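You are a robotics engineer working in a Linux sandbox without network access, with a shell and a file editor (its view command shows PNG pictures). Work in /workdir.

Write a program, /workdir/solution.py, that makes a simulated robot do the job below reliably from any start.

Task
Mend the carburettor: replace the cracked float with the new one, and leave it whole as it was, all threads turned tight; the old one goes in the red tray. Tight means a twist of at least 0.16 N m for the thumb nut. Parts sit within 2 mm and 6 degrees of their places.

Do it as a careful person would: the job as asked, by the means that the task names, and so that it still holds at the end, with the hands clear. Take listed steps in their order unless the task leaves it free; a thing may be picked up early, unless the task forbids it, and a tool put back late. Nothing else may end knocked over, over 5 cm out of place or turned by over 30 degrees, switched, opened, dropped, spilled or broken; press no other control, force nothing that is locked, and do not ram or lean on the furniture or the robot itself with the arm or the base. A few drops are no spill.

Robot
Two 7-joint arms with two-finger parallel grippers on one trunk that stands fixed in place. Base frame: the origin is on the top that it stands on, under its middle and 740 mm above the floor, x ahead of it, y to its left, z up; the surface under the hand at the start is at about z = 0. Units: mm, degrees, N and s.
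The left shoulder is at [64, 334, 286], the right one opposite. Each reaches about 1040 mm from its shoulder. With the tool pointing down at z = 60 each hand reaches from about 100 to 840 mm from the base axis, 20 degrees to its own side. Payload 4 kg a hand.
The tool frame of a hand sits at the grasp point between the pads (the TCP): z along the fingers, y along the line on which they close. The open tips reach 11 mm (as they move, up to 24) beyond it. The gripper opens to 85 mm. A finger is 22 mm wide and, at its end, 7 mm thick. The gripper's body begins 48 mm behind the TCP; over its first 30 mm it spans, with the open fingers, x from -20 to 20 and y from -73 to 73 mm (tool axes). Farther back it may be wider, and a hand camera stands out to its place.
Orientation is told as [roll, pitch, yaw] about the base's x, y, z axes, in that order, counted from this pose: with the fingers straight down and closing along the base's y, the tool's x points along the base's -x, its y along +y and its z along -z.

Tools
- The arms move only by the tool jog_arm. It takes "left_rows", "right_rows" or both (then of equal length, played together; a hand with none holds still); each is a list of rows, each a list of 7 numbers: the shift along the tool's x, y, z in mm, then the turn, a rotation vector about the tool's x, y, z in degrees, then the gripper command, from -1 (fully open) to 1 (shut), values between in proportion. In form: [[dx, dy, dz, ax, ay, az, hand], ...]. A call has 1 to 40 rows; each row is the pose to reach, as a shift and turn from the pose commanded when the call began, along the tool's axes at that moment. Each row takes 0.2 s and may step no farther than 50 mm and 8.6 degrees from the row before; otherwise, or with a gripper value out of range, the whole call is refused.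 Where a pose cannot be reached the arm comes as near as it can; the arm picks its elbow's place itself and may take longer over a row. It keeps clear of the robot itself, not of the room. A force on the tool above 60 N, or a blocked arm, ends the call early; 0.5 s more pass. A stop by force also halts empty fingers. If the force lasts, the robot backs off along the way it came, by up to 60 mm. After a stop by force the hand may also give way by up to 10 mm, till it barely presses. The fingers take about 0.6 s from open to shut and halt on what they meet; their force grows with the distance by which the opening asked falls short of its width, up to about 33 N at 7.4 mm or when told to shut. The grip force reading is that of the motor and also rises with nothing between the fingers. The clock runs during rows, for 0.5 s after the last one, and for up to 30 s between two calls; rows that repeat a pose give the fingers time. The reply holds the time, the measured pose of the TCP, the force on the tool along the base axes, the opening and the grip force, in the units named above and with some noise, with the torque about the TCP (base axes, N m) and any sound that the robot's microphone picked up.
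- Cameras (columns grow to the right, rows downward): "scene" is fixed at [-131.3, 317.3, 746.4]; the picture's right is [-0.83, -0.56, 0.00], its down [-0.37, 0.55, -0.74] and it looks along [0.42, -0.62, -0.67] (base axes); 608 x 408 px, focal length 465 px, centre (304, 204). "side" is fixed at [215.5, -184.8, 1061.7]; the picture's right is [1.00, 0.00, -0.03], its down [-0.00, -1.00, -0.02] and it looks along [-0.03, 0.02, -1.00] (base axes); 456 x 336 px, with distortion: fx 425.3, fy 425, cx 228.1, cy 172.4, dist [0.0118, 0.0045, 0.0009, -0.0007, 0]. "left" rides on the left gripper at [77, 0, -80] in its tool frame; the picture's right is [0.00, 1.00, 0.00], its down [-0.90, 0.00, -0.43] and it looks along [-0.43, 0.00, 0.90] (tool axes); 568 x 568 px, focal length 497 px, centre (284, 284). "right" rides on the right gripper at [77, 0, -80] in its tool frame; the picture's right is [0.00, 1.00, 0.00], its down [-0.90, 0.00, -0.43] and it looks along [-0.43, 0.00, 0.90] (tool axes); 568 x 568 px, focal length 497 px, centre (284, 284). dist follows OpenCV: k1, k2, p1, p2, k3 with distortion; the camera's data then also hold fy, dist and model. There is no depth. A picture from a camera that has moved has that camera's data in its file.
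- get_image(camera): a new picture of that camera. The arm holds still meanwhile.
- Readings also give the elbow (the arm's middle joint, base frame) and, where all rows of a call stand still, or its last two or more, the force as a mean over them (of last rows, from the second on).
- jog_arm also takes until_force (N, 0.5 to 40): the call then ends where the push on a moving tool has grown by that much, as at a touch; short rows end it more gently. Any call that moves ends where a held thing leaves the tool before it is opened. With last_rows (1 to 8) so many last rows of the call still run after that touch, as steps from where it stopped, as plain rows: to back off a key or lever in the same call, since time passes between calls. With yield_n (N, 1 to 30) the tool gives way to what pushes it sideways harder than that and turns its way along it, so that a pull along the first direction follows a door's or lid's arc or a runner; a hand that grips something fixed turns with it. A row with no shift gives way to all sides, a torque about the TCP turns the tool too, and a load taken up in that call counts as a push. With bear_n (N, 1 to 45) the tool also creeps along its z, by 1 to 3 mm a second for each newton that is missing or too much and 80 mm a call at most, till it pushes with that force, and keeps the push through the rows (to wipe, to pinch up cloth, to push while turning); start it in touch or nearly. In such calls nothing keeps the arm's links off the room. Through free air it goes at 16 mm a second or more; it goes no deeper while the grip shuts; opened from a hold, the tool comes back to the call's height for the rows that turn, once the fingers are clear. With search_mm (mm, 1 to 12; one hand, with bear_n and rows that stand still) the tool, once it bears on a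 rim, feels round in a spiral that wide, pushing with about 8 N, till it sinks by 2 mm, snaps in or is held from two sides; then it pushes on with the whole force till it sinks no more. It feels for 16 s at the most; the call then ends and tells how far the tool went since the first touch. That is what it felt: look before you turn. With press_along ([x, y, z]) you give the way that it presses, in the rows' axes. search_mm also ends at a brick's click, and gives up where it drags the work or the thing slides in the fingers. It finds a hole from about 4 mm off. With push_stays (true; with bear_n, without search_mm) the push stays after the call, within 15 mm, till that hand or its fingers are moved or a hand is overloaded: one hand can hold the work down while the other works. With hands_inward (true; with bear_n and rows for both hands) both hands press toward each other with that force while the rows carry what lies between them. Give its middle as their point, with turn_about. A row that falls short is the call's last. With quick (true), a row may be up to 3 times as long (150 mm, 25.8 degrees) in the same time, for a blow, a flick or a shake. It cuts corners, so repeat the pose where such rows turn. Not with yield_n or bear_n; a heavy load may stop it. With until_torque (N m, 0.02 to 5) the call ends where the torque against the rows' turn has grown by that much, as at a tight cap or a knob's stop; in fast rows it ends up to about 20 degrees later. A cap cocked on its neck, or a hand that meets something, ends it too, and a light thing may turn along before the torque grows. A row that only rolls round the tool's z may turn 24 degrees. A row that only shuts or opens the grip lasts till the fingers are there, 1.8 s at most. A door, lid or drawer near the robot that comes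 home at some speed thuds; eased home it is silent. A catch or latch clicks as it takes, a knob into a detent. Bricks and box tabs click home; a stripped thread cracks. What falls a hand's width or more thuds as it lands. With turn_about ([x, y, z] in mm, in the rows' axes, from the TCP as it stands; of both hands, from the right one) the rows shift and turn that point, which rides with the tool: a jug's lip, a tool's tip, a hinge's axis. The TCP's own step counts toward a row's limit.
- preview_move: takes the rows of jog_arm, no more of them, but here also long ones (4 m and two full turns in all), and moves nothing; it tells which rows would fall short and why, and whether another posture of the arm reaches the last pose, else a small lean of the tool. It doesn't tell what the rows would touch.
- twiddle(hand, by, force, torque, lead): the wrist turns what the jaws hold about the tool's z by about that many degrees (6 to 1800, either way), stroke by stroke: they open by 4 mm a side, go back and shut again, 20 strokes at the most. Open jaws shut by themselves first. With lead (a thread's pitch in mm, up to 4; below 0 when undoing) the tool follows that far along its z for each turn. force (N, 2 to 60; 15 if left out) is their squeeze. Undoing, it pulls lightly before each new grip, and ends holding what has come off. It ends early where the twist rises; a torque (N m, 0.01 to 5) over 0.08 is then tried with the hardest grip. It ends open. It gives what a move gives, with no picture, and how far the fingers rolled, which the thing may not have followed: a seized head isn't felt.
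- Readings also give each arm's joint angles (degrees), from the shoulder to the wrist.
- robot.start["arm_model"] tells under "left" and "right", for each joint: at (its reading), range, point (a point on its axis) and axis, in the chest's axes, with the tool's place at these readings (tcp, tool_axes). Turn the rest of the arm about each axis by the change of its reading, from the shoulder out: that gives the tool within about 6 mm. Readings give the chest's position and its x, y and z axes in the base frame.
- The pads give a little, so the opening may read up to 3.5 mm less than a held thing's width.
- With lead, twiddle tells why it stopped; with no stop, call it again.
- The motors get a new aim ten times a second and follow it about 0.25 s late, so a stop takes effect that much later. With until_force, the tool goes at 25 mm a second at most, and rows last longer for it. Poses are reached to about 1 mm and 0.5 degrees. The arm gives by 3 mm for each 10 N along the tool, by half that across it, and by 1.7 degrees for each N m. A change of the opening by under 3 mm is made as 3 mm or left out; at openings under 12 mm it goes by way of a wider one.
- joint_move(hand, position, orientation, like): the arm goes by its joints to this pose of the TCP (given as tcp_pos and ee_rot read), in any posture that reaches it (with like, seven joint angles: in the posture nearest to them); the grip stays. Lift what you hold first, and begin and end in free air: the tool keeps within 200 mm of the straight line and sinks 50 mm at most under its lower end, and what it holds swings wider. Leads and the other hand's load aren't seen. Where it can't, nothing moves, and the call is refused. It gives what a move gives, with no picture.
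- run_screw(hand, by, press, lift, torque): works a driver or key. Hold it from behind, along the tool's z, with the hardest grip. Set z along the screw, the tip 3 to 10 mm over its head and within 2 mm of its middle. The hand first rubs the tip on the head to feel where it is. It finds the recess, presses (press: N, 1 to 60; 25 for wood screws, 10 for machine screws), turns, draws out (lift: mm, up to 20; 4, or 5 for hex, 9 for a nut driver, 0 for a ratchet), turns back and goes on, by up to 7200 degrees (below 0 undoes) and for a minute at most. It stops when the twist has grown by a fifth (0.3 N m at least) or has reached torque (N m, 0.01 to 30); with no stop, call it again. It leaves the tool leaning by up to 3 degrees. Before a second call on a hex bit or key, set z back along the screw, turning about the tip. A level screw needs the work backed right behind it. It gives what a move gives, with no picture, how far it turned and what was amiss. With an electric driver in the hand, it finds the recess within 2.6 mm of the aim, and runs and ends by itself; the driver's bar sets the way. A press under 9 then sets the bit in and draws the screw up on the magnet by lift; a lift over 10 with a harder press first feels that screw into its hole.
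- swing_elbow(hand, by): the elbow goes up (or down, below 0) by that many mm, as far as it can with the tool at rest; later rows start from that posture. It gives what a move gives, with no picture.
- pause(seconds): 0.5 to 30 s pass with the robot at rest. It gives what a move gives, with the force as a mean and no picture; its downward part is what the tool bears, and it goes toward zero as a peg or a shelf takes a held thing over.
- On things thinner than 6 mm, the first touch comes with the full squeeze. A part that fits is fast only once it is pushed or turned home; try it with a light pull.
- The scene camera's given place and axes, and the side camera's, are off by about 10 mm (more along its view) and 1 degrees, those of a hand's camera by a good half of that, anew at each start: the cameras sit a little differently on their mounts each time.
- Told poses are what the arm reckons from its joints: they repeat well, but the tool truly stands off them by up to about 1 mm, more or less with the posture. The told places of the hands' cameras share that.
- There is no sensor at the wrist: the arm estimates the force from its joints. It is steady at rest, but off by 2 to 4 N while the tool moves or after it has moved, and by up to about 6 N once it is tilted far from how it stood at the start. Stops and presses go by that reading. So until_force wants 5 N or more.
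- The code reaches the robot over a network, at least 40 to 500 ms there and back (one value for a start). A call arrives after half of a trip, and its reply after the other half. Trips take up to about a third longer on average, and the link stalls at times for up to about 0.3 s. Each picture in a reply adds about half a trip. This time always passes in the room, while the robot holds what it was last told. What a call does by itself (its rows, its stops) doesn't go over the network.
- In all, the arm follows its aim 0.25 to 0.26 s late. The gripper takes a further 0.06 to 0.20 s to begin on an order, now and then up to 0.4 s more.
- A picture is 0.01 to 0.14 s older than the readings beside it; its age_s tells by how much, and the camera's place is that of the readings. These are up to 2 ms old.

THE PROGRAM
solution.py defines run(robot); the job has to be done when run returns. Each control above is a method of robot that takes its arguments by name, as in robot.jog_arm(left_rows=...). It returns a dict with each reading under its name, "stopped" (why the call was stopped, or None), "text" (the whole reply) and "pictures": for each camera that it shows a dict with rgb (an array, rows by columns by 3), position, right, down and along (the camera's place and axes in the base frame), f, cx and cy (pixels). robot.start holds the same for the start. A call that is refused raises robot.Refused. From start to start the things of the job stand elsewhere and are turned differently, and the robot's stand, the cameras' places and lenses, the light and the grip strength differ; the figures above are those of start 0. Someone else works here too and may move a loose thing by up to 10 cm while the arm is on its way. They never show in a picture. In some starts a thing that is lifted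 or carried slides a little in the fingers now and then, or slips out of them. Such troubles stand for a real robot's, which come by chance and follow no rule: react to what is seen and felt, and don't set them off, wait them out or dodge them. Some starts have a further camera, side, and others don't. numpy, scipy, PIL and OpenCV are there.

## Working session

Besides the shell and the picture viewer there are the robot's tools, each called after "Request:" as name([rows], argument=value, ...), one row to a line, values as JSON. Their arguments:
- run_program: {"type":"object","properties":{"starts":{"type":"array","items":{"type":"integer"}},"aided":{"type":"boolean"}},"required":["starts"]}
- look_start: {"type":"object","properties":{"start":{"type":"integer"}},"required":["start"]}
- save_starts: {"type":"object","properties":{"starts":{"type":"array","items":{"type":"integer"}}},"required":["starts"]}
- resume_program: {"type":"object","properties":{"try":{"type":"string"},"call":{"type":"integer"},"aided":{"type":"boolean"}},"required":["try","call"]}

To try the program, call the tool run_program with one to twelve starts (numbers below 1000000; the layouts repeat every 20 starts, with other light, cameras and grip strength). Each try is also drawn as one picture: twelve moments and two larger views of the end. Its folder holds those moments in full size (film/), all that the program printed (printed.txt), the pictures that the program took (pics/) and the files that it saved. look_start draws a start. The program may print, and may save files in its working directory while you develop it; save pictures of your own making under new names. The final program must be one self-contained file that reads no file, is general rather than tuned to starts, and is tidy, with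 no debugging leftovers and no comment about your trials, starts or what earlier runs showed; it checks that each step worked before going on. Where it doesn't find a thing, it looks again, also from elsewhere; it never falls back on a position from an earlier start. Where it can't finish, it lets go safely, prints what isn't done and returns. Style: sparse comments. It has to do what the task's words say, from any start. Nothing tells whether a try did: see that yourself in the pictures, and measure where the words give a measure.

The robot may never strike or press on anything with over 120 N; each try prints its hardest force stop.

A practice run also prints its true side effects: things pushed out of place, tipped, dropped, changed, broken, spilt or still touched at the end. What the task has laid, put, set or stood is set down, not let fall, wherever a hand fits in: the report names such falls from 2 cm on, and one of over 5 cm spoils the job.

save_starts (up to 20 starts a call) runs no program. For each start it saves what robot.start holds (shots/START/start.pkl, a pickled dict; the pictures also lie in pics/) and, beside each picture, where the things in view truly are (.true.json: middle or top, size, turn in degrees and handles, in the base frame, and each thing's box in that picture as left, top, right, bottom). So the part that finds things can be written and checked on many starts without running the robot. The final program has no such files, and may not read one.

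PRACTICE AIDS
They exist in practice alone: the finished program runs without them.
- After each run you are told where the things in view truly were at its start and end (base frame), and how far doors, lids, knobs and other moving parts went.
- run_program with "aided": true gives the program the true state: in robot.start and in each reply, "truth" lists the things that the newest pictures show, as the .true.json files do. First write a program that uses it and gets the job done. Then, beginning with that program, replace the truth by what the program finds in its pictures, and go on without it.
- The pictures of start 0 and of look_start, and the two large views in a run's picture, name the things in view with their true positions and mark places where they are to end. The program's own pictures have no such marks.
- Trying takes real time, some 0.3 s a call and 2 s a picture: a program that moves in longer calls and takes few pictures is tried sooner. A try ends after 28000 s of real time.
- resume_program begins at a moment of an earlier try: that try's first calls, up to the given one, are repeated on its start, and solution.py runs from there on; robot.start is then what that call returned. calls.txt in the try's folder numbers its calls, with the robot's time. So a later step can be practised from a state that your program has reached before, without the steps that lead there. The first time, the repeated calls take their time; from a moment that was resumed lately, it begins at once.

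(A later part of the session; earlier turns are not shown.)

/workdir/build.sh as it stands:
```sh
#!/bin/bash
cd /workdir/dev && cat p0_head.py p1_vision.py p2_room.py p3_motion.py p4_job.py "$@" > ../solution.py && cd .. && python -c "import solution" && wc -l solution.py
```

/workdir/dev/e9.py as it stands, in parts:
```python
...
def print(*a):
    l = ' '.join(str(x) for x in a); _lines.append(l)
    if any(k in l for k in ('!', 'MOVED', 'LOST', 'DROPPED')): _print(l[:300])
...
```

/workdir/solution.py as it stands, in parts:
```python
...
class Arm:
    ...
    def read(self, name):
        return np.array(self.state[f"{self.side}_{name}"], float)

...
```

View /workdir/runs/050_start173/film.png

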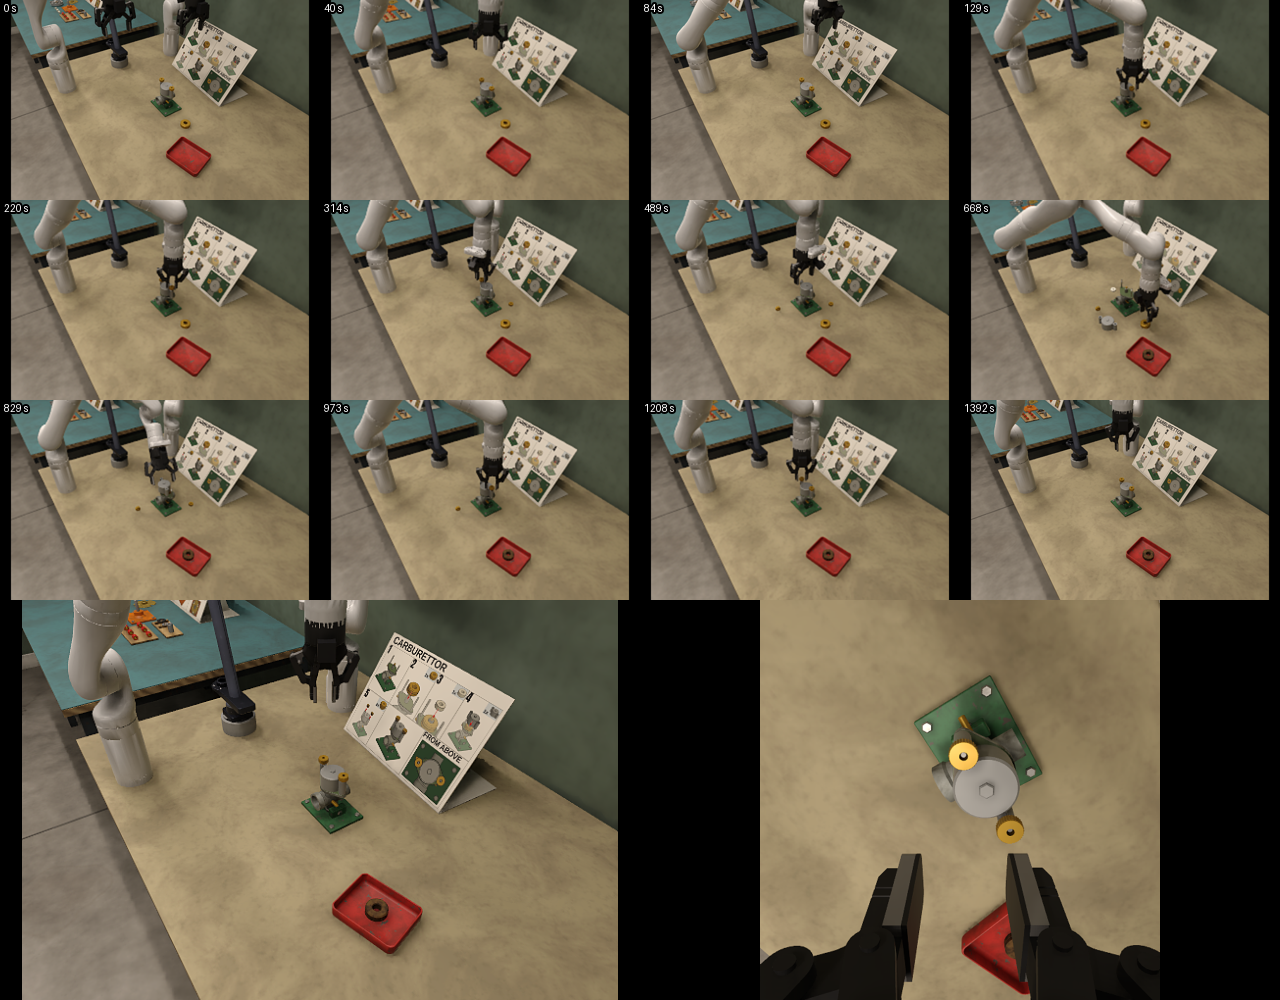

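```bash
cd /workdir; sed -n 1,140p dev/p1_vision.py; timeout 400 python /tmp/d162.py runs/047_start6 runs/045_start[356] | grep -o "([0-9]*, [0-9]*, [-0-9]*, '->', None[^)]*)" | head
```

```text
# ---------------------------------------------------------------- the parts

STUD, GASKET = 38.0, 84.0
PLATE = (61.0, 46.0, 8.0)  # half its length and width, and its height
WHOLE, NEAR, FAR, FLANK = 0.0, 0.12, -0.12, 0.72  # how squarely a rim has to face the eye to show


@dataclass
class Kind:
    """A round part. Depths count from its top face down, offsets along its x."""
    colour: str
    seat: float  # height of its top when fitted
    lead: float  # how far over its seat it meets its post or stud
    grip: float  # height of the TCP over its top
    opening: float
    face: tuple  # two radii within its top face
    barrels: tuple  # its body: radius, depth from, depth to, offset
    rims: tuple  # its edges as seen from above: radius, depth, what shows of it, offset
    rims_below: tuple = ()
    lies: tuple = ((0, 0), (90, 0))  # tilts and rolls at which it can rest
    pitches: tuple = (-42, 52)  # how far the hand can pitch at it without touching the table
    flip: float = 80.0  # the least turn that gets it off its head

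    def __post_init__(self):
        self.radius, _, self.height, _ = np.max(self.barrels, 0)
        self.extent = max(r + abs(x) for r, _, _, x in self.barrels)
        self.rims_below = self.rims_below or [(r, self.height - depth, shows, x) for r, depth, shows, x in self.rims]
        self.shell = np.vstack([hoop([r], -depth, 20, x) for r, *depths, x in self.barrels for depth in depths])
        shrunk = 0.88 * self.shell[::2] - 0.06 * self.height * UP
        self.inner = np.vstack([hoop(self.face, -self.height / 2, 24), shrunk])
        self.worth = {**dict.fromkeys(("white", "green", "brass", "red"), -1.5), "table": -0.3, self.colour: 1}
        if self.colour == "white":
            self.worth["grey"] = 0.6

    def below(self, axes):
        """How far the lowest point lies under the middle of the top face."""
        return self.height if axes[2, 2] > 0.999 else -np.min(self.shell @ axes[2])

    def middle(self, top, axes):
        return top - axes[:, 2] * self.height / 2

    def outline(self, top, axes, eye):
        """Points on the edges that show from the eye, and the edges' directions there, in the part's frame."""
        eye = (eye - top) @ axes
        steepness = (eye[2] + self.height / 2) / np.linalg.norm(eye)
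        if abs(steepness) < 0.55:
            return self.profile(eye)
        return rim_points(self.rims if steepness > 0 else self.rims_below, eye)

    def profile(self, eye):
        """The outline as seen from the side: the barrels' ends and flanks, where no barrel hides them."""
        ends = [(r, depth, WHOLE, x) for r, *depths, x in self.barrels for depth in depths]
        points, ways = rim_points(ends, eye, 0.4)
        for (radius, first, last, x), side in itertools.product(self.barrels, (90, -90)):
            edge = toward(bearing(eye - [x, 0, 0]) + side) * radius + [x, 0, 0]
            flank = edge - UP * np.arange(first + 0.7, last, 1.2)[:, None]
            points, ways = np.vstack([points, flank]), np.vstack([ways, np.tile(UP, (len(flank), 1))])
        rays = points[:, None] + (eye - points)[:, None] / np.linalg.norm(eye) * np.geomspace(1, 70, 14)[:, None]
        u, v, w = np.moveaxis(rays, -1, 0)
        hidden = [(np.hypot(u - x, v) < r - 0.15) & (-w > first) & (-w < last) for r, first, last, x in self.barrels]
        shown = ~np.any(hidden, axis=(0, 2))
        return points[shown], ways[shown]


def rim_points(rims, eye, density=1.0):
    points, ways = [], []
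    for radius, depth, shows, offset in rims:
        angles = np.linspace(0, 2 * np.pi, int(28 * density + 2 * radius), endpoint=False)
        out = np.stack([np.cos(angles), np.sin(angles), 0 * angles], 1)
        rim = out * radius + [offset, 0, -depth]
        sight = (eye - rim) / np.linalg.norm(eye - rim, axis=1, keepdims=True)
        shown = np.sign(shows) * np.sum(out * sight, 1) >= abs(shows)
        points.append(rim[shown])
        ways.append(np.cross(UP, out)[shown])
    return np.vstack(points), np.vstack(ways)


def ears(*rims):
    return [(radius, depth, WHOLE, x) for radius, depth in rims for x in (STUD, -STUD)]


NUT = Kind(
    "brass", seat=134.0, lead=9.5, grip=12.5, opening=32.0, face=(4.5, 10),
    barrels=((11.3, 0, 9.2, 0), (6.7, 9.2, 14, 0)),
    rims=((10.7, 0, WHOLE, 0), (3.22, 0, WHOLE, 0), (11.2, 9.2, NEAR, 0), (6.7, 14, FLANK, 0)),
    rims_below=((6.7, 14, WHOLE, 0), (3.22, 14, WHOLE, 0), (10.7, 9.2, WHOLE, 0), (11.2, 0, NEAR, 0)),
    lies=((0, 0), (47, 0), (90, 0), (180, 0)))
COVER = Kind(
    "white", seat=120.0, lead=45.5, grip=2.0, opening=85.0, face=(9, 24),
    barrels=((28, 0.5, 36, 0), (7.7, 0, 36, STUD), (7.7, 0, 36, -STUD), (6.5, -4, 0.5, 0)),
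    rims=((25.75, 0, WHOLE, 0), (27.75, 1.9, NEAR, 0), (28, 36, FLANK, 0), *ears((7.55, 0), (3.5, 0.9))),
    rims_below=((27.8, 36, WHOLE, 0), (25, 36, WHOLE, 0), (25, 3, FAR, 0), (27.75, 1.9, FLANK, 0),
                *ears((7.55, 36), (3.5, 35.1))),
    lies=((0, 0), (90, 58), (90, 79), (90, 101), (90, 122), (180, 0)), pitches=(-55, 68), flip=120.0)
RING = Kind(
    "white", seat=114.0, lead=8.6, grip=15.5, opening=40.0, face=(7, 12),
    barrels=((13.5, 0, 9, 0),),
    rims=((13.4, 0, WHOLE, 0), (4.85, 0.5, WHOLE, 0), (13.5, 8.1, NEAR, 0)))
NEW_FLOAT = Kind(
    "brass", seat=102.0, lead=30.0, grip=8.0, opening=58.0, face=(11, 18),
    barrels=((22, 2.5, 15.5, 0), (19.5, 0, 18, 0)),
    rims=((19.5, 0, WHOLE, 0), (22, 2.5, NEAR, 0), (21.9, 15.5, NEAR, 0), (9.65, 0, WHOLE, 0), (8.05, 1.8, FAR, 0)))
OLD_FLOAT = replace(NEW_FLOAT, colour="brown")


# ---------------------------------------------------------------- pictures

COLOURS = ("none", "table", "white", "grey", "green", "brass", "red", "brown")
FLAT, RISE, FREE = np.eye(6)[:2], np.eye(6)[2:3], np.eye(6)[:3]


def about(axis):
    return [0, 0, 0, *axis]


def sample(image, pixels, smooth=True):
    flat = np.clip(pixels, -1e4, 1e4).reshape(-1, 2).astype(np.float32)
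    grid = np.zeros((-(-len(flat) // 1024) * 1024, 2), np.float32)
    grid[:len(flat)] = flat
    found = cv2.remap(image, grid.reshape(-1, 1024, 2), None, cv2.INTER_LINEAR if smooth else cv2.INTER_NEAREST)
    return found.reshape(len(grid), -1)[:len(flat)].reshape(pixels.shape[:-1] + image.shape[2:])


def tint(rgb):
    """Red over green, green over blue and brightness, as logarithms."""
    red, green, blue = np.moveaxis(np.log(rgb + 4), -1, 0)
    return np.stack([red - green, green - blue, (red + green + blue) / 3], -1)


class Fit(NamedTuple):
    top: np.ndarray
    axes: np.ndarray
    support: float


class View:
    """A picture with its camera. The mount is a correction of that camera's told place and axes."""
```

```bash
cd /workdir; sed -n 141,406p dev/p1_vision.py
```

```text
    def __init__(self, picture, mount=np.zeros(6), table=None):
        self.rgb = cv2.GaussianBlur(np.asarray(picture["rgb"], np.float32), (0, 0), 0.8)
        self.f, self.middle = picture["f"], np.array([picture["cx"], picture["cy"]])
        self.told = np.array(picture["position"]), np.array([picture[k] for k in ("right", "down", "along")])
        self.remount(mount)
        self.table = self.table_tint() if table is None else table
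        self.labels = self.label()

    def remount(self, mount):
        self.eye = self.told[0] + mount[:3] @ self.told[1]
        self.axes = spin(mount[3:]) @ self.told[1]

    def project(self, points):
        seen = (points - self.eye) @ self.axes.T
        return self.middle + self.f * seen[..., :2] / np.maximum(seen[..., 2:], 1.0)

    def inside(self, pixels, margin=0):
        return np.all((pixels >= margin) & (pixels <= np.array(self.rgb.shape[1::-1]) - 1 - margin), -1)

    def table_tint(self):
        """The commonest sandy tint where the table can be."""
        pixels = self.project(np.array([450.0, 0, 0]) + lattice(400, 8))
        seen = tint(sample(self.rgb, pixels[self.inside(pixels)]))
        seen = seen[(abs(seen[:, 0] - 0.15) < 0.2) & (abs(seen[:, 1] - 0.38) < 0.22) & (seen[:, 2] > 3.7)]
        if len(seen) < 30:
            return np.array([0.12, 0.3, 4.8])
        usual = np.median(seen, 0)
        for _ in range(4):
            off = np.linalg.norm((seen - usual)[:, :2], axis=1)
            usual = np.median(seen[off <= max(0.08, off.min())], 0)
        return usual

    def label(self):
        warm, yellow, light = np.moveaxis(tint(self.rgb) - self.table, -1, 0)
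        golden = (yellow > 0.33) | (yellow > 0.14) & (light > 0.42)
        tests = {
            "red": (warm > 0.55) & (yellow < 0.2) & (light > -2.0),
            "brown": (warm > 0.12) & (warm < 0.4) & (yellow > 0.02) & (yellow < 0.4) & (light < -0.5) & (light > -2.6),
            "brass": (warm > -0.2) & (warm < 0.6) & (light > -1.8) & golden,
            "green": (warm < -0.3) & (yellow > -0.03),
            "white": (yellow < -0.105) & (abs(warm + 0.08) < 0.14) & (light > -0.75),
            "grey": (yellow < -0.105) & (abs(warm + 0.08) < 0.14) & (light > -2.0),
            "table": (abs(warm) < 0.09) & (yellow > -0.09) & (yellow < 0.2) & (light > -1.3)}
        return np.select(list(tests.values()), [COLOURS.index(name) for name in tests], 0).astype(np.uint8)

    def blank(self, shapes, margin=0.0):
        """Leave shapes out of the labels. A shape is a ball (x, y, z, radius) or the hull of several."""
        for shape in map(np.atleast_2d, shapes):
            shape = shape[(shape[:, :3] - self.eye) @ self.axes[2] > 20]
            rims = shape[:, None, :3] + (shape[:, None, 3:] + margin) * (hoop([1.03], 0) @ self.axes)
            if len(shape):
                cv2.fillConvexPoly(self.labels, cv2.convexHull(self.project(rims).reshape(-1, 2).astype(np.int32)), 0)

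    def rule_out_table(self, corners):
        """Within these corners no table shows, so what has its tint is a pale thing in shade."""
        within = cv2.fillConvexPoly(0 * self.labels, cv2.convexHull(self.project(corners).astype(np.int32)), 1)
        self.labels[(within > 0) & (self.labels == COLOURS.index("table"))] = COLOURS.index("grey")

    def colours(self, points):
        return sample(self.labels, self.project(points), smooth=False)

    def likeness(self, pattern, places, yaw):
        """How well the colours at each place match a pattern."""
        total = np.zeros(len(places))
        for points, worth in pattern:
            values = np.array([worth.get(name, 0.0) for name in COLOURS])
            total += values[self.colours(places[:, None] + points @ spin(UP * yaw).T)].mean(1)
        return total

    def doubt(self, kind, fit):
        """How much the colours within a fitted part speak against it. A cover's top is even, its hollow is not."""
        doubt = 0.35 * (1 - self.likeness([(kind.inner @ fit.axes.T, kind.worth)], fit.top[None], 0.0)[0])
        if kind is COVER and fit.axes[2, 2] > 0.8:
            face = self.project(fit.top + hoop([11, 15, 19, 23], 0, 24) @ fit.axes.T)
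            doubt += np.clip(tint(sample(self.rgb, face))[:, 2].std() - 0.15, 0, 0.2)
        return doubt

    def traced(self, points, ways):
        """Pixels of edge points and the edges' normals there."""
        pixels = self.project(points)
        along = self.project(points + 0.1 * ways) - pixels
        along /= np.linalg.norm(along, axis=-1, keepdims=True) + 1e-9
        return pixels, np.stack([along[..., 1], -along[..., 0]], -1)

    @cached_property
    def grain(self):
        """Edge directions as doubled angles, with strength levelled off at one."""
        tone = cv2.GaussianBlur(np.log(self.rgb + 25), (0, 0), 1.0)
        dx, dy = (cv2.Sobel(tone, -1, *order, scale=1 / 8) for order in ((1, 0), (0, 1)))
        power = np.sum(dx * dx + dy * dy, -1) + 0.035 ** 2
        return np.dstack([np.sum(dx * dx - dy * dy, -1) / power, np.sum(2 * dx * dy, -1) / power])

    def agreement(self, kind, top, axes, shifts, every=1):
        """How well the part's outline lies on edges at each of the shifts."""
        points, ways = (a[::every] for a in kind.outline(top, axes, self.eye))
        points = top + points @ axes.T
        nx, ny = self.traced(points, ways @ axes.T)[1].T
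        grain = sample(self.grain, self.project(points + shifts[:, None]))
        return (grain[..., 0] @ (nx * nx - ny * ny) + grain[..., 1] @ (2 * nx * ny)) / len(points)

    def locate(self, kind, top, axes, shifts, freedoms):
        """Search over the shifts, and over the cover's turn, then fit."""
        top = top + shifts[np.argmax(self.agreement(kind, top, axes, shifts))]
        if kind is COVER:
            turned = [axes @ spin(UP * angle) for angle in range(-18, 19)]
            axes = max(turned, key=lambda a: self.agreement(kind, top, a, np.zeros((1, 3))))
            freedoms = [*freedoms, about(axes[:, 2])]
        return self.refine(kind, top, axes, freedoms)

    def guesses(self, kind, foot, tilt, roll, lift):
        """The likeliest poses for a part that lies in one way, at some height over a point on the line of sight."""
        foot = foot + (self.eye - foot) * lift / (self.eye - foot)[2]
        shifts, found = lattice(3 + kind.extent / 2, 0.5 + kind.extent / 45), []
        for yaw in range(0, 360 if tilt % 180 else 180, 5) if kind is COVER else range(0, 360 if tilt % 180 else 1, 9):
            axes = spin(UP * yaw) @ spin([0, tilt, 0]) @ spin(UP * roll)
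            top = foot + at(axes[:, 2] * kind.height / 2, kind.below(axes))
            worth = self.agreement(kind, top, axes, shifts, 1 + int(kind.extent / 12))
            found.append(Fit(top + shifts[np.argmax(worth)], axes, worth.max()))
        return sorted(found, key=lambda fit: fit.support)[-3:]

    def improve(self, kind, fit):
        """Rock a guess about its middle till its outline lies best, then fit it with all freedoms."""
        shifts = lattice(kind.extent / 8, kind.extent / 32, *self.axes[:2])
        for step in (12, 12, 5):
            middle, tried = kind.middle(fit.top, fit.axes), []
            for axes in spin(lattice(step, step, *np.eye(3))) @ fit.axes:
                top = middle + axes[:, 2] * kind.height / 2
                worth = self.agreement(kind, top, axes, shifts, 2)
                tried.append(Fit(top + shifts[np.argmax(worth)], axes, worth.max()))
            fit = max(tried, key=lambda fit: fit.support)
        return self.refine(kind, *self.refine(kind, fit.top, fit.axes, np.eye(6))[:2], np.eye(6))

    def recognise(self, kind, foot):
        """The best fits among the ways in which the part can lie at about this point, or lean on something there."""
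        lies = [(tilt, roll) for tilt, roll in kind.lies if tilt % 180 == 0 or foot[2] < 50]
        resting = [fit for tilt, roll in lies for fit in self.guesses(kind, foot, tilt, roll, 0)]
        fits = [self.refine(kind, top, axes, [*FLAT, about(UP), about(axes[:, 2])]) for top, axes, _ in resting]
        if max(fit.support for fit in fits) < 0.9:
            rolls = (0, 45, 90, 135) if kind is COVER else (0,)
            hang = foot[2] if foot[2] < 50 else 30 * (kind is COVER)
            for lift in (10, 20, 30):
                resting += self.guesses(kind, foot, 0, 0, lift)
            for tilt, roll in itertools.product((20, 42, 62), rolls):
                resting += self.guesses(kind, foot, tilt, roll, -hang / 2)
            for top, axes, support in (self.improve(kind, fit) for fit in resting):
                if top[2] - kind.below(axes) > foot[2] - hang - 5:
                    fits.append(Fit(top, axes, support - 0.08))
        rated = (fit._replace(support=fit.support - self.doubt(kind, fit)) for fit in fits)
        return sorted(rated, key=lambda fit: -fit.support)

    def bears_out(self, kind, fit):
        """The support in this view for a fit from another."""
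        sideways = self.axes[:2]
        fit = self.locate(kind, fit.top, fit.axes, lattice(3, 0.6, *sideways), sideways @ FREE)
        return fit.support - self.doubt(kind, fit)

    def edges(self, pixels, normals, spread):
        """How far along each normal the likeliest edge lies, and its strength."""
        steps = np.arange(-6, 6.1, 0.5)
        lines = pixels[:, None] + normals[:, None] * steps[:, None]
        aside = normals[:, None, ::-1] * [1, -1]
        profile = sum(sample(self.rgb, lines + k * aside) for k in (-1.5, 0, 1.5)) / 3
        profile /= profile.mean(1, keepdims=True) + 25
        slope = np.linalg.norm(profile[:, 2:] - profile[:, :-2], axis=-1)
        before, peak, after = slope[:, :-2], slope[:, 1:-1], slope[:, 2:]
        worth = np.minimum(peak, 0.15) * np.exp(-0.5 * (steps[2:-2] / spread) ** 2) * (peak > before) * (peak >= after)
        best = (np.arange(len(pixels)), np.argmax(worth, 1))
        bend = np.minimum(before[best] - 2 * peak[best] + after[best], -1e-6)
        offset = steps[2:-2][best[1]] + 0.25 * np.clip((before[best] - after[best]) / bend, -1, 1)
        return offset, peak[best] * (worth[best] > 0) * self.inside(pixels, 8)

    def refine(self, kind, top, axes, freedoms):
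        """Fit the rims to edges. Each freedom is a shift and a turn, six numbers in the base frame."""
        freedoms = np.array(freedoms, float)
        for spread in (2.5, 2.0, 1.5, 1.2, 1.2):
            points, ways = kind.outline(top, axes, self.eye)
            arms = points @ axes.T
            pixels, normals = self.traced(top + arms, ways @ axes.T)
            offset, strength = self.edges(pixels, normals, spread)
            moves = freedoms[:, None, :3] + np.cross(np.radians(freedoms[:, None, 3:]), arms)
            effect = np.sum((self.project(top + arms + 0.1 * moves) - pixels) * normals, -1).T * 10
            change = np.zeros(len(freedoms))
            for _ in range(6):
                misfit = (offset - effect @ change) / (0.45 * spread)
                weighted = effect.T * np.minimum(strength / 0.06, 1) / (1 + misfit ** 2) ** 2
                change = np.linalg.solve(weighted @ effect + 0.05 * np.eye(len(change)), weighted @ offset)
            top, axes = top + change @ freedoms[:, :3], spin(change @ freedoms[:, 3:]) @ axes
        borne_out = np.sum((abs(offset - effect @ change) < 1.0) & (strength > 0.02))
        return Fit(top, axes, borne_out / max(np.sum(self.inside(pixels, 8)), 0.75 * len(pixels)))


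# ---------------------------------------------------------------- colour patterns

LEAFLET, LEAFLET_STAND = (420.0, 152.0, 265.0), 195.0
TRAY, TRAY_FLOOR = (140.0, 110.0, 28.0), 4.0
HALF_TURN = np.arange(0, 180, 20.0)


def on_leaflet(across, upward):
    """A grid on the leaflet's face, which runs from -1 to 1 across and from 0 to 1 upward, and faces along x."""
    width, depth, height = LEAFLET
    return np.array([[-v * depth, u * width / 2, v * height] for u in across for v in upward])


def part_patterns(kind):
    """The patterns of a part that lies flat and of one on its edge, each with the turns to try."""
    own = {colour: worth for colour, worth in kind.worth.items() if worth > 0}
    ground = {**dict.fromkeys(("table", "green", "red"), 0.3), **{colour: -worth for colour, worth in own.items()}}
    around = (hoop([kind.radius + 4 + kind.height / 2], kind.height / 2, 20), ground)
    flat = np.vstack([hoop(kind.face, kind.height), hoop(kind.face, kind.height / 2)])
    on_edge = border(0.3 * kind.height, 0.7 * kind.radius, kind.radius, 5)
    return [([(flat, own), around], (0.0,)), ([(on_edge, own), around], (0.0, 45.0, 90.0, 135.0))]


CARB_PATTERN = [
    (border(48, 38, 6), {"green": 1.2, "table": -1}),
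    (border(72, 62, 0), {"table": 1, "green": -1, "white": -0.4}),
    (hoop([8, 18], 120, 6), {"white": 0.5, "table": -0.5, "green": -0.5}),
    (np.vstack([hoop([7], 131, 6, x) for x in (STUD, -STUD)]), {"brass": 1})]
TUBE_PATTERN = [(np.linspace([40, -7.5, 66.5], [51, -7.5, 66.5], 6), {"brass": 1})]  # the longer of its fuel tubes
TRAY_PATTERN = [
    (np.vstack([border(64, 49, 27), border(30, 25, 15, 3)]), {"red": 1, "table": -1}),
    (border(82, 67, 22), {"table": 0.7, "red": -1})]
LEAFLET_PATTERN = [
    (on_leaflet(np.linspace(-0.96, 0.96, 9), np.linspace(0.03, 0.97, 6)), {"white": 1, "table": -1.5, "green": 0.3}),
    (on_leaflet([0.5, 0.7, 0.9], [0.08, 0.2, 0.32]), {"green": 0.6}),
    (np.array([[x, y, 0] for x in (12, 30) for y in np.linspace(-200, 200, 9)]), {"table": 0.7, "white": -0.7}),
    (np.vstack([on_leaflet([-1.07, 1.07], np.linspace(0.1, 1, 6)),
                on_leaflet(np.linspace(-1, 1, 8), [1.06])]), {"white": -0.7})]
LEAFLET_EDGES = [
    (np.vstack([on_leaflet([-0.98, 0.98], np.linspace(0.02, 0.98, 14)),
                on_leaflet(np.linspace(-0.98, 0.98, 22), [0.015])]), {"white": 1, "table": -1}),
    (np.vstack([on_leaflet([-1.035, 1.035], np.linspace(0.02, 0.98, 14)),
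                np.linspace([7, -205, 0], [7, 205, 0], 22)]), {"white": -1, "table": 1}),
    LEAFLET_PATTERN[0]]


class Match(NamedTuple):
    place: np.ndarray
    yaw: float
    score: float


def match(views, pattern, places, yaws=(0.0,), count=1):
    """The best distinct places for a pattern, scored by the mean over the views."""
    scores = np.array([np.mean([v.likeness(pattern, places, yaw) for v in views], 0) for yaw in yaws])
    found = []
    for _ in range(count):
        turn, index = np.unravel_index(np.argmax(scores), scores.shape)
        near = np.linalg.norm(places - places[index], axis=1) < 30
        best = scores[turn, index]
        plateau = places[near & (scores[turn] >= best - 0.03 * abs(best))]
        found.append(Match(plateau.mean(0), float(yaws[turn]), float(best)))
        scores[:, near] = -9
    return found


def sharpen(views, pattern, found, reach, swing):
    for scale in (1, 1 / 3):
        yaws = found.yaw + np.linspace(-1, 1, 7) * swing * scale if swing else (found.yaw,)
        found = match(views, pattern, found.place + lattice(reach * scale, reach * scale / 5), yaws)[0]
    return found


def seek(views, pattern, places):
    return sharpen(views, pattern, match(views, pattern, places, HALF_TURN)[0], 8, 13)
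```

```bash
cd /workdir; ./build.sh; awk 'length>120{print FILENAME": "FNR": "length}' solution.py; python -m pyflakes solution.py 2>&1 | head; python - <<'EOF'
import ast,re
s=open('/workdir/solution.py').read(); t=ast.parse(s)
names=[n.name for n in ast.walk(t) if isinstance(n,(ast.FunctionDef,ast.ClassDef))]
for n in t.body:
    if isinstance(n,ast.Assign):
        names+=[x.id for tg in n.targets for x in ast.walk(tg) if isinstance(x,ast.Name)]
print('unused:',[n for n in names if len(re.findall(r'\b'+n+r'\b',s))<2])
print([l for l in s.split('\n') if re.search(r'open\(|pickle|truth|debug|TODO|print\(',l)])
EOF
```

```text
1645 solution.py
python3.13: No module named pyflakes
unused: ['run', '__post_init__']
['        print("The float is replaced and both nuts are tight.")', '        print(f"Stopped: {trouble}. Not done: " + "; ".join(name for name, _ in steps))']
```

Request:
run_program(starts=[230,231,232,233,234,235,236,237,238,239])

```text
start 230: the program ran to its end; ended at 1017 s after 577 calls; force stops 0; side effects: none; picture: runs/051_start230/film.png
truly, at the start (base frame, mm): new float middle [188.0, -110.0, 9.0], turned 112.0 degrees; float chamber cover middle [320.0, -150.0, 104.0], turned -90.0 degrees; thumb nut middle [320.0, -112.0, 127.0], turned -90.0 degrees; thumb nut middle [320.0, -188.0, 127.0], turned -90.0 degrees; red tray top [291.0, -430.0, 4.0], turned -114.0 degrees; red tray middle [291.0, -430.0, 14.0], turned -114.0 degrees; leaflet middle [610.0, -99.0, 133.0], turned -77.0 degrees
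truly, at the end (base frame, mm): new float middle [320.0, -150.0, 93.0], turned 38.0 degrees; float chamber cover middle [321.0, -150.0, 104.0], turned -90.0 degrees; thumb nut middle [320.0, -112.0, 127.0], turned 56.0 degrees; thumb nut middle [320.0, -188.0, 127.0], turned 43.0 degrees; cracked float middle [294.0, -433.0, 13.0], turned 156.0 degrees; red tray top [291.0, -430.0, 4.0], turned -114.0 degrees; leaflet middle [610.0, -99.0, 133.0], turned -77.0 degrees; red tray middle [291.0, -430.0, 14.0], turned -114.0 degrees
The float is replaced and both nuts are tight.

start 231: the program ran to its end; ended at 1289 s after 659 calls; force stops 0; side effects: none; picture: runs/051_start231/film.png
truly, at the start (base frame, mm): new float middle [715.0, 145.0, 9.0], turned 83.0 degrees; float chamber cover middle [550.0, -20.0, 104.0], turned 180.0 degrees; thumb nut middle [588.0, -20.0, 127.0], turned 180.0 degrees; thumb nut middle [512.0, -20.0, 127.0], turned 180.0 degrees; red tray top [300.0, -113.0, 4.0], turned 161.0 degrees; leaflet middle [647.0, -285.0, 133.0], turned -175.0 degrees; red tray middle [300.0, -113.0, 14.0], turned 161.0 degrees
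truly, at the end (base frame, mm): new float middle [551.0, -20.0, 93.0], turned 99.0 degrees; float chamber cover middle [550.0, -20.0, 104.0], turned -180.0 degrees; thumb nut middle [588.0, -20.0, 127.0], turned -54.0 degrees; thumb nut middle [512.0, -20.0, 127.0], turned 103.0 degrees; cracked float middle [300.0, -113.0, 13.0], turned 89.0 degrees; red tray top [300.0, -113.0, 4.0], turned 161.0 degrees; leaflet middle [647.0, -285.0, 133.0], turned -175.0 degrees; red tray middle [300.0, -113.0, 14.0], turned 161.0 degrees
The float is replaced and both nuts are tight.

start 232: the program ran to its end; ended at 993 s after 549 calls; force stops 0; side effects: none; picture: runs/051_start232/film.png
truly, at the start (base frame, mm): new float middle [236.0, -34.0, 9.0], turned 54.0 degrees; float chamber cover middle [320.0, -100.0, 104.0], turned -90.0 degrees; thumb nut middle [320.0, -62.0, 127.0], turned -90.0 degrees; thumb nut middle [320.0, -138.0, 127.0], turned -90.0 degrees; red tray top [326.0, -327.0, 4.0], turned -97.0 degrees; red tray middle [326.0, -327.0, 14.0], turned -97.0 degrees; leaflet middle [574.0, -198.0, 133.0], turned -74.0 degrees
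truly, at the end (base frame, mm): new float middle [319.0, -100.0, 93.0], turned 40.0 degrees; float chamber cover middle [320.0, -100.0, 104.0], turned -90.0 degrees; thumb nut middle [320.0, -62.0, 127.0], turned -45.0 degrees; thumb nut middle [320.0, -138.0, 127.0], turned -13.0 degrees; cracked float middle [326.0, -319.0, 13.0], turned 167.0 degrees; red tray top [326.0, -327.0, 4.0], turned -97.0 degrees; leaflet middle [574.0, -198.0, 133.0], turned -74.0 degrees; red tray middle [326.0, -327.0, 14.0], turned -97.0 degrees
The float is replaced and both nuts are tight.

start 233: the program ran to its end; ended at 1094 s after 572 calls; force stops 0; side effects: none; picture: runs/051_start233/film.png
truly, at the start (base frame, mm): new float middle [601.0, 18.0, 9.0], turned 151.0 degrees; float chamber cover middle [450.0, 20.0, 104.0], turned 0.0 degrees; thumb nut middle [412.0, 20.0, 127.0], turned 0.0 degrees; thumb nut middle [488.0, 20.0, 127.0], turned 0.0 degrees; red tray top [738.0, -78.0, 4.0], turned 16.0 degrees; leaflet middle [395.0, 334.0, 133.0], turned -4.0 degrees; red tray middle [738.0, -78.0, 14.0], turned 16.0 degrees
truly, at the end (base frame, mm): new float middle [451.0, 20.0, 93.0], turned 73.0 degrees; float chamber cover middle [451.0, 20.0, 104.0], turned -1.0 degrees; thumb nut middle [412.0, 20.0, 127.0], turned 158.0 degrees; thumb nut middle [488.0, 20.0, 127.0], turned 138.0 degrees; cracked float middle [734.0, -74.0, 13.0], turned 80.0 degrees; red tray top [738.0, -78.0, 4.0], turned 16.0 degrees; leaflet middle [395.0, 334.0, 133.0], turned -4.0 degrees; red tray middle [738.0, -78.0, 14.0], turned 16.0 degrees
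The float is replaced and both nuts are tight.

start 234: the program ran to its end; ended at 1093 s after 607 calls; force stops 0; side effects: none; picture: runs/051_start234/film.png
truly, at the start (base frame, mm): new float middle [774.0, -14.0, 9.0], turned 38.0 degrees; float chamber cover middle [500.0, 30.0, 104.0], turned -180.0 degrees; thumb nut middle [538.0, 30.0, 127.0], turned -180.0 degrees; thumb nut middle [462.0, 30.0, 127.0], turned -180.0 degrees; red tray top [347.0, -54.0, 4.0], turned -157.0 degrees; leaflet middle [462.0, -303.0, 133.0], turned 173.0 degrees; red tray middle [347.0, -54.0, 14.0], turned -157.0 degrees
truly, at the end (base frame, mm): new float middle [501.0, 30.0, 93.0], turned 65.0 degrees; float chamber cover middle [501.0, 31.0, 104.0], turned 180.0 degrees; thumb nut middle [538.0, 30.0, 127.0], turned 56.0 degrees; thumb nut middle [462.0, 30.0, 127.0], turned -41.0 degrees; cracked float middle [349.0, -55.0, 13.0], turned 127.0 degrees; red tray top [347.0, -54.0, 4.0], turned -157.0 degrees; red tray middle [347.0, -54.0, 14.0], turned -157.0 degrees; leaflet middle [462.0, -303.0, 133.0], turned 173.0 degrees
The float is replaced and both nuts are tight.

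start 235: the program ran to its end; ended at 968 s after 564 calls; force stops 0; side effects: none; picture: runs/051_start235/film.png
truly, at the start (base frame, mm): new float middle [327.0, 95.0, 9.0], turned -63.0 degrees; float chamber cover middle [270.0, -150.0, 104.0], turned -90.0 degrees; thumb nut middle [270.0, -112.0, 127.0], turned -90.0 degrees; thumb nut middle [270.0, -188.0, 127.0], turned -90.0 degrees; red tray top [364.0, -368.0, 4.0], turned -79.0 degrees; leaflet middle [567.0, -157.0, 133.0], turned -93.0 degrees; red tray middle [364.0, -368.0, 14.0], turned -79.0 degrees
truly, at the end (base frame, mm): new float middle [270.0, -150.0, 93.0], turned -31.0 degrees; float chamber cover middle [270.0, -150.0, 104.0], turned -90.0 degrees; thumb nut middle [270.0, -112.0, 127.0], turned 49.0 degrees; thumb nut middle [270.0, -188.0, 127.0], turned 46.0 degrees; cracked float middle [359.0, -367.0, 13.0], turned 173.0 degrees; red tray top [364.0, -368.0, 4.0], turned -79.0 degrees; red tray middle [364.0, -368.0, 14.0], turned -79.0 degrees; leaflet middle [567.0, -157.0, 133.0], turned -93.0 degrees
The float is replaced and both nuts are tight.

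start 236: the program ran to its end; ended at 1186 s after 603 calls; force stops 0; side effects: none; picture: runs/051_start236/film.png
truly, at the start (base frame, mm): new float middle [251.0, 92.0, 9.0], turned -137.0 degrees; float chamber cover middle [270.0, -50.0, 104.0], turned -90.0 degrees; thumb nut middle [270.0, -12.0, 127.0], turned -90.0 degrees; thumb nut middle [270.0, -88.0, 127.0], turned -90.0 degrees; red tray top [252.0, -328.0, 4.0], turned -63.0 degrees; red tray middle [252.0, -328.0, 14.0], turned -63.0 degrees; leaflet middle [579.0, -113.0, 133.0], turned -75.0 degrees
truly, at the end (base frame, mm): new float middle [270.0, -49.0, 93.0], turned -97.0 degrees; float chamber cover middle [270.0, -49.0, 104.0], turned -90.0 degrees; thumb nut middle [270.0, -12.0, 127.0], turned 50.0 degrees; thumb nut middle [270.0, -88.0, 127.0], turned 43.0 degrees; cracked float middle [254.0, -319.0, 13.0], turned 33.0 degrees; red tray top [252.0, -328.0, 4.0], turned -63.0 degrees; leaflet middle [579.0, -113.0, 133.0], turned -75.0 degrees; red tray middle [252.0, -328.0, 14.0], turned -63.0 degrees
The float is replaced and both nuts are tight.

start 237: the program ran to its end; ended at 995 s after 563 calls; force stops 0; side effects: none; picture: runs/051_start237/film.png
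truly, at the start (base frame, mm): new float middle [253.0, 32.0, 9.0], turned -66.0 degrees; float chamber cover middle [270.0, -100.0, 104.0], turned -90.0 degrees; thumb nut middle [270.0, -62.0, 127.0], turned -90.0 degrees; thumb nut middle [270.0, -138.0, 127.0], turned -90.0 degrees; red tray top [246.0, -250.0, 4.0], turned -99.0 degrees; leaflet middle [582.0, -55.0, 133.0], turned -87.0 degrees
truly, at the end (base frame, mm): new float middle [270.0, -99.0, 93.0], turned -23.0 degrees; float chamber cover middle [270.0, -100.0, 104.0], turned -90.0 degrees; thumb nut middle [270.0, -62.0, 127.0], turned 29.0 degrees; thumb nut middle [270.0, -138.0, 127.0], turned 48.0 degrees; cracked float middle [246.0, -247.0, 13.0], turned -6.0 degrees; red tray top [246.0, -250.0, 4.0], turned -99.0 degrees; red tray middle [246.0, -250.0, 14.0], turned -99.0 degrees; leaflet middle [582.0, -55.0, 133.0], turned -87.0 degrees
The float is replaced and both nuts are tight.

start 238: the program ran to its end; ended at 1037 s after 573 calls; force stops 0; side effects: none; picture: runs/051_start238/film.png
truly, at the start (base frame, mm): new float middle [416.0, 7.0, 9.0], turned -109.0 degrees; float chamber cover middle [370.0, -150.0, 104.0], turned -90.0 degrees; thumb nut middle [370.0, -112.0, 127.0], turned -90.0 degrees; thumb nut middle [370.0, -188.0, 127.0], turned -90.0 degrees; red tray top [346.0, -368.0, 4.0], turned -101.0 degrees; leaflet middle [674.0, -108.0, 133.0], turned -71.0 degrees; red tray middle [346.0, -368.0, 14.0], turned -101.0 degrees
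truly, at the end (base frame, mm): new float middle [370.0, -149.0, 93.0], turned -62.0 degrees; float chamber cover middle [370.0, -150.0, 104.0], turned -90.0 degrees; thumb nut middle [370.0, -112.0, 127.0], turned 61.0 degrees; thumb nut middle [370.0, -188.0, 127.0], turned 30.0 degrees; cracked float middle [345.0, -364.0, 13.0], turned 143.0 degrees; red tray top [346.0, -368.0, 4.0], turned -101.0 degrees; red tray middle [346.0, -368.0, 14.0], turned -101.0 degrees; leaflet middle [674.0, -108.0, 133.0], turned -71.0 degrees
The float is replaced and both nuts are tight.

start 239: the program ran to its end; ended at 1147 s after 589 calls; force stops 0; side effects: none; picture: runs/051_start239/film.png
truly, at the start (base frame, mm): new float middle [378.0, -20.0, 9.0], turned 159.0 degrees; float chamber cover middle [550.0, 20.0, 104.0], turned 0.0 degrees; thumb nut middle [512.0, 20.0, 127.0], turned 0.0 degrees; thumb nut middle [588.0, 20.0, 127.0], turned 0.0 degrees; red tray top [702.0, -48.0, 4.0], turned -2.0 degrees; leaflet middle [452.0, 224.0, 133.0], turned -14.0 degrees
truly, at the end (base frame, mm): new float middle [550.0, 20.0, 93.0], turned 115.0 degrees; float chamber cover middle [551.0, 21.0, 104.0], turned 0.0 degrees; thumb nut middle [512.0, 20.0, 127.0], turned 59.0 degrees; thumb nut middle [588.0, 20.0, 127.0], turned 146.0 degrees; cracked float middle [703.0, -54.0, 13.0], turned 68.0 degrees; red tray top [702.0, -48.0, 4.0], turned -2.0 degrees; leaflet middle [452.0, 224.0, 133.0], turned -14.0 degrees; red tray middle [702.0, -48.0, 14.0], turned -2.0 degrees
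The float is replaced and both nuts are tight.
```

```bash
cd /workdir; cat dev/audit.py; python dev/audit.py $(cd runs; ls -d 051_*); cmp solution.py runs/051_start230/solution.py && echo same; cp solution.py dev/old/final_051.py; mkdir -p dev/old/v51; cp dev/p?_*.py dev/old/v51/; for d in runs/051_*; do echo $d $(grep -c twiddle $d/calls.txt); done
```

```text
import sys,glob,json,os,cv2,numpy as np
rings=[];searches=[]
for r in sys.argv[1:]:
    fs=sorted((f for f in glob.glob(f'runs/{r}/pics/*.png') if not os.path.basename(f).startswith('000')),key=lambda f:int(os.path.basename(f).split('_')[0]))
    ns=[int(l.split()[0]) for l in open(f'runs/{r}/calls.txt') if 'get_image' in l]
    assert len(ns)==len(fs),(len(ns),len(fs))
    P=[(n,f,np.array(json.load(open(f[:-4]+'.json'))['position'])) for n,f in zip(ns,fs)]
    k0=[i for i,p in enumerate(P) if 'scene' in p[1]][2]
    hand=[p for p in P[k0+1:] if 'scene' not in p[1]]
    def tile(p):
        im=cv2.resize(cv2.imread(p[1]),(300,300)); cv2.putText(im,f'{r[-3:]}:{p[0]}',(5,18),0,.6,(0,255,255),2); return im
    c=[b for a,b in zip(hand,hand[1:]) if abs(b[2][2]-234.5)<4 and abs(a[2][2]-238)<4 and b[0]-a[0]>6 and 250<b[0]]
    rings.append(tile(c[0]) if c else np.zeros((300,300,3),np.uint8))
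    hi=[i for i,p in enumerate(hand) if p[2][2]>345 and hand[i-1][2][2]<=345]
    print(r,'ring looks',[p[0] for p in c][:4],'wide looks',[hand[i][0] for i in hi])
    for i in hi: searches.append(np.hstack([tile(hand[j]) for j in (i-3,i-2,i-1,i,i+1)]))
while len(rings)%5: rings.append(0*rings[0])
cv2.imwrite('/tmp/x.png',np.vstack([np.hstack(rings[i:i+5]) for i in range(0,len(rings),5)]))
if searches: cv2.imwrite('/tmp/y.png',np.vstack(searches))
051_start230 ring looks [333] wide looks []
051_start231 ring looks [318] wide looks [459, 482]
051_start232 ring looks [308] wide looks []
051_start233 ring looks [330] wide looks []
051_start234 ring looks [355] wide looks [117]
051_start235 ring looks [307] wide looks []
051_start236 ring looks [325] wide looks [370]
051_start237 ring looks [312] wide looks []
051_start238 ring looks [310] wide looks []
051_start239 ring looks [322] wide looks [359]
same
runs/051_start230 2
runs/051_start231 2
runs/051_start232 2
runs/051_start233 2
runs/051_start234 2
runs/051_start235 2
runs/051_start236 2
runs/051_start237 2
runs/051_start238 2
runs/051_start239 2
```

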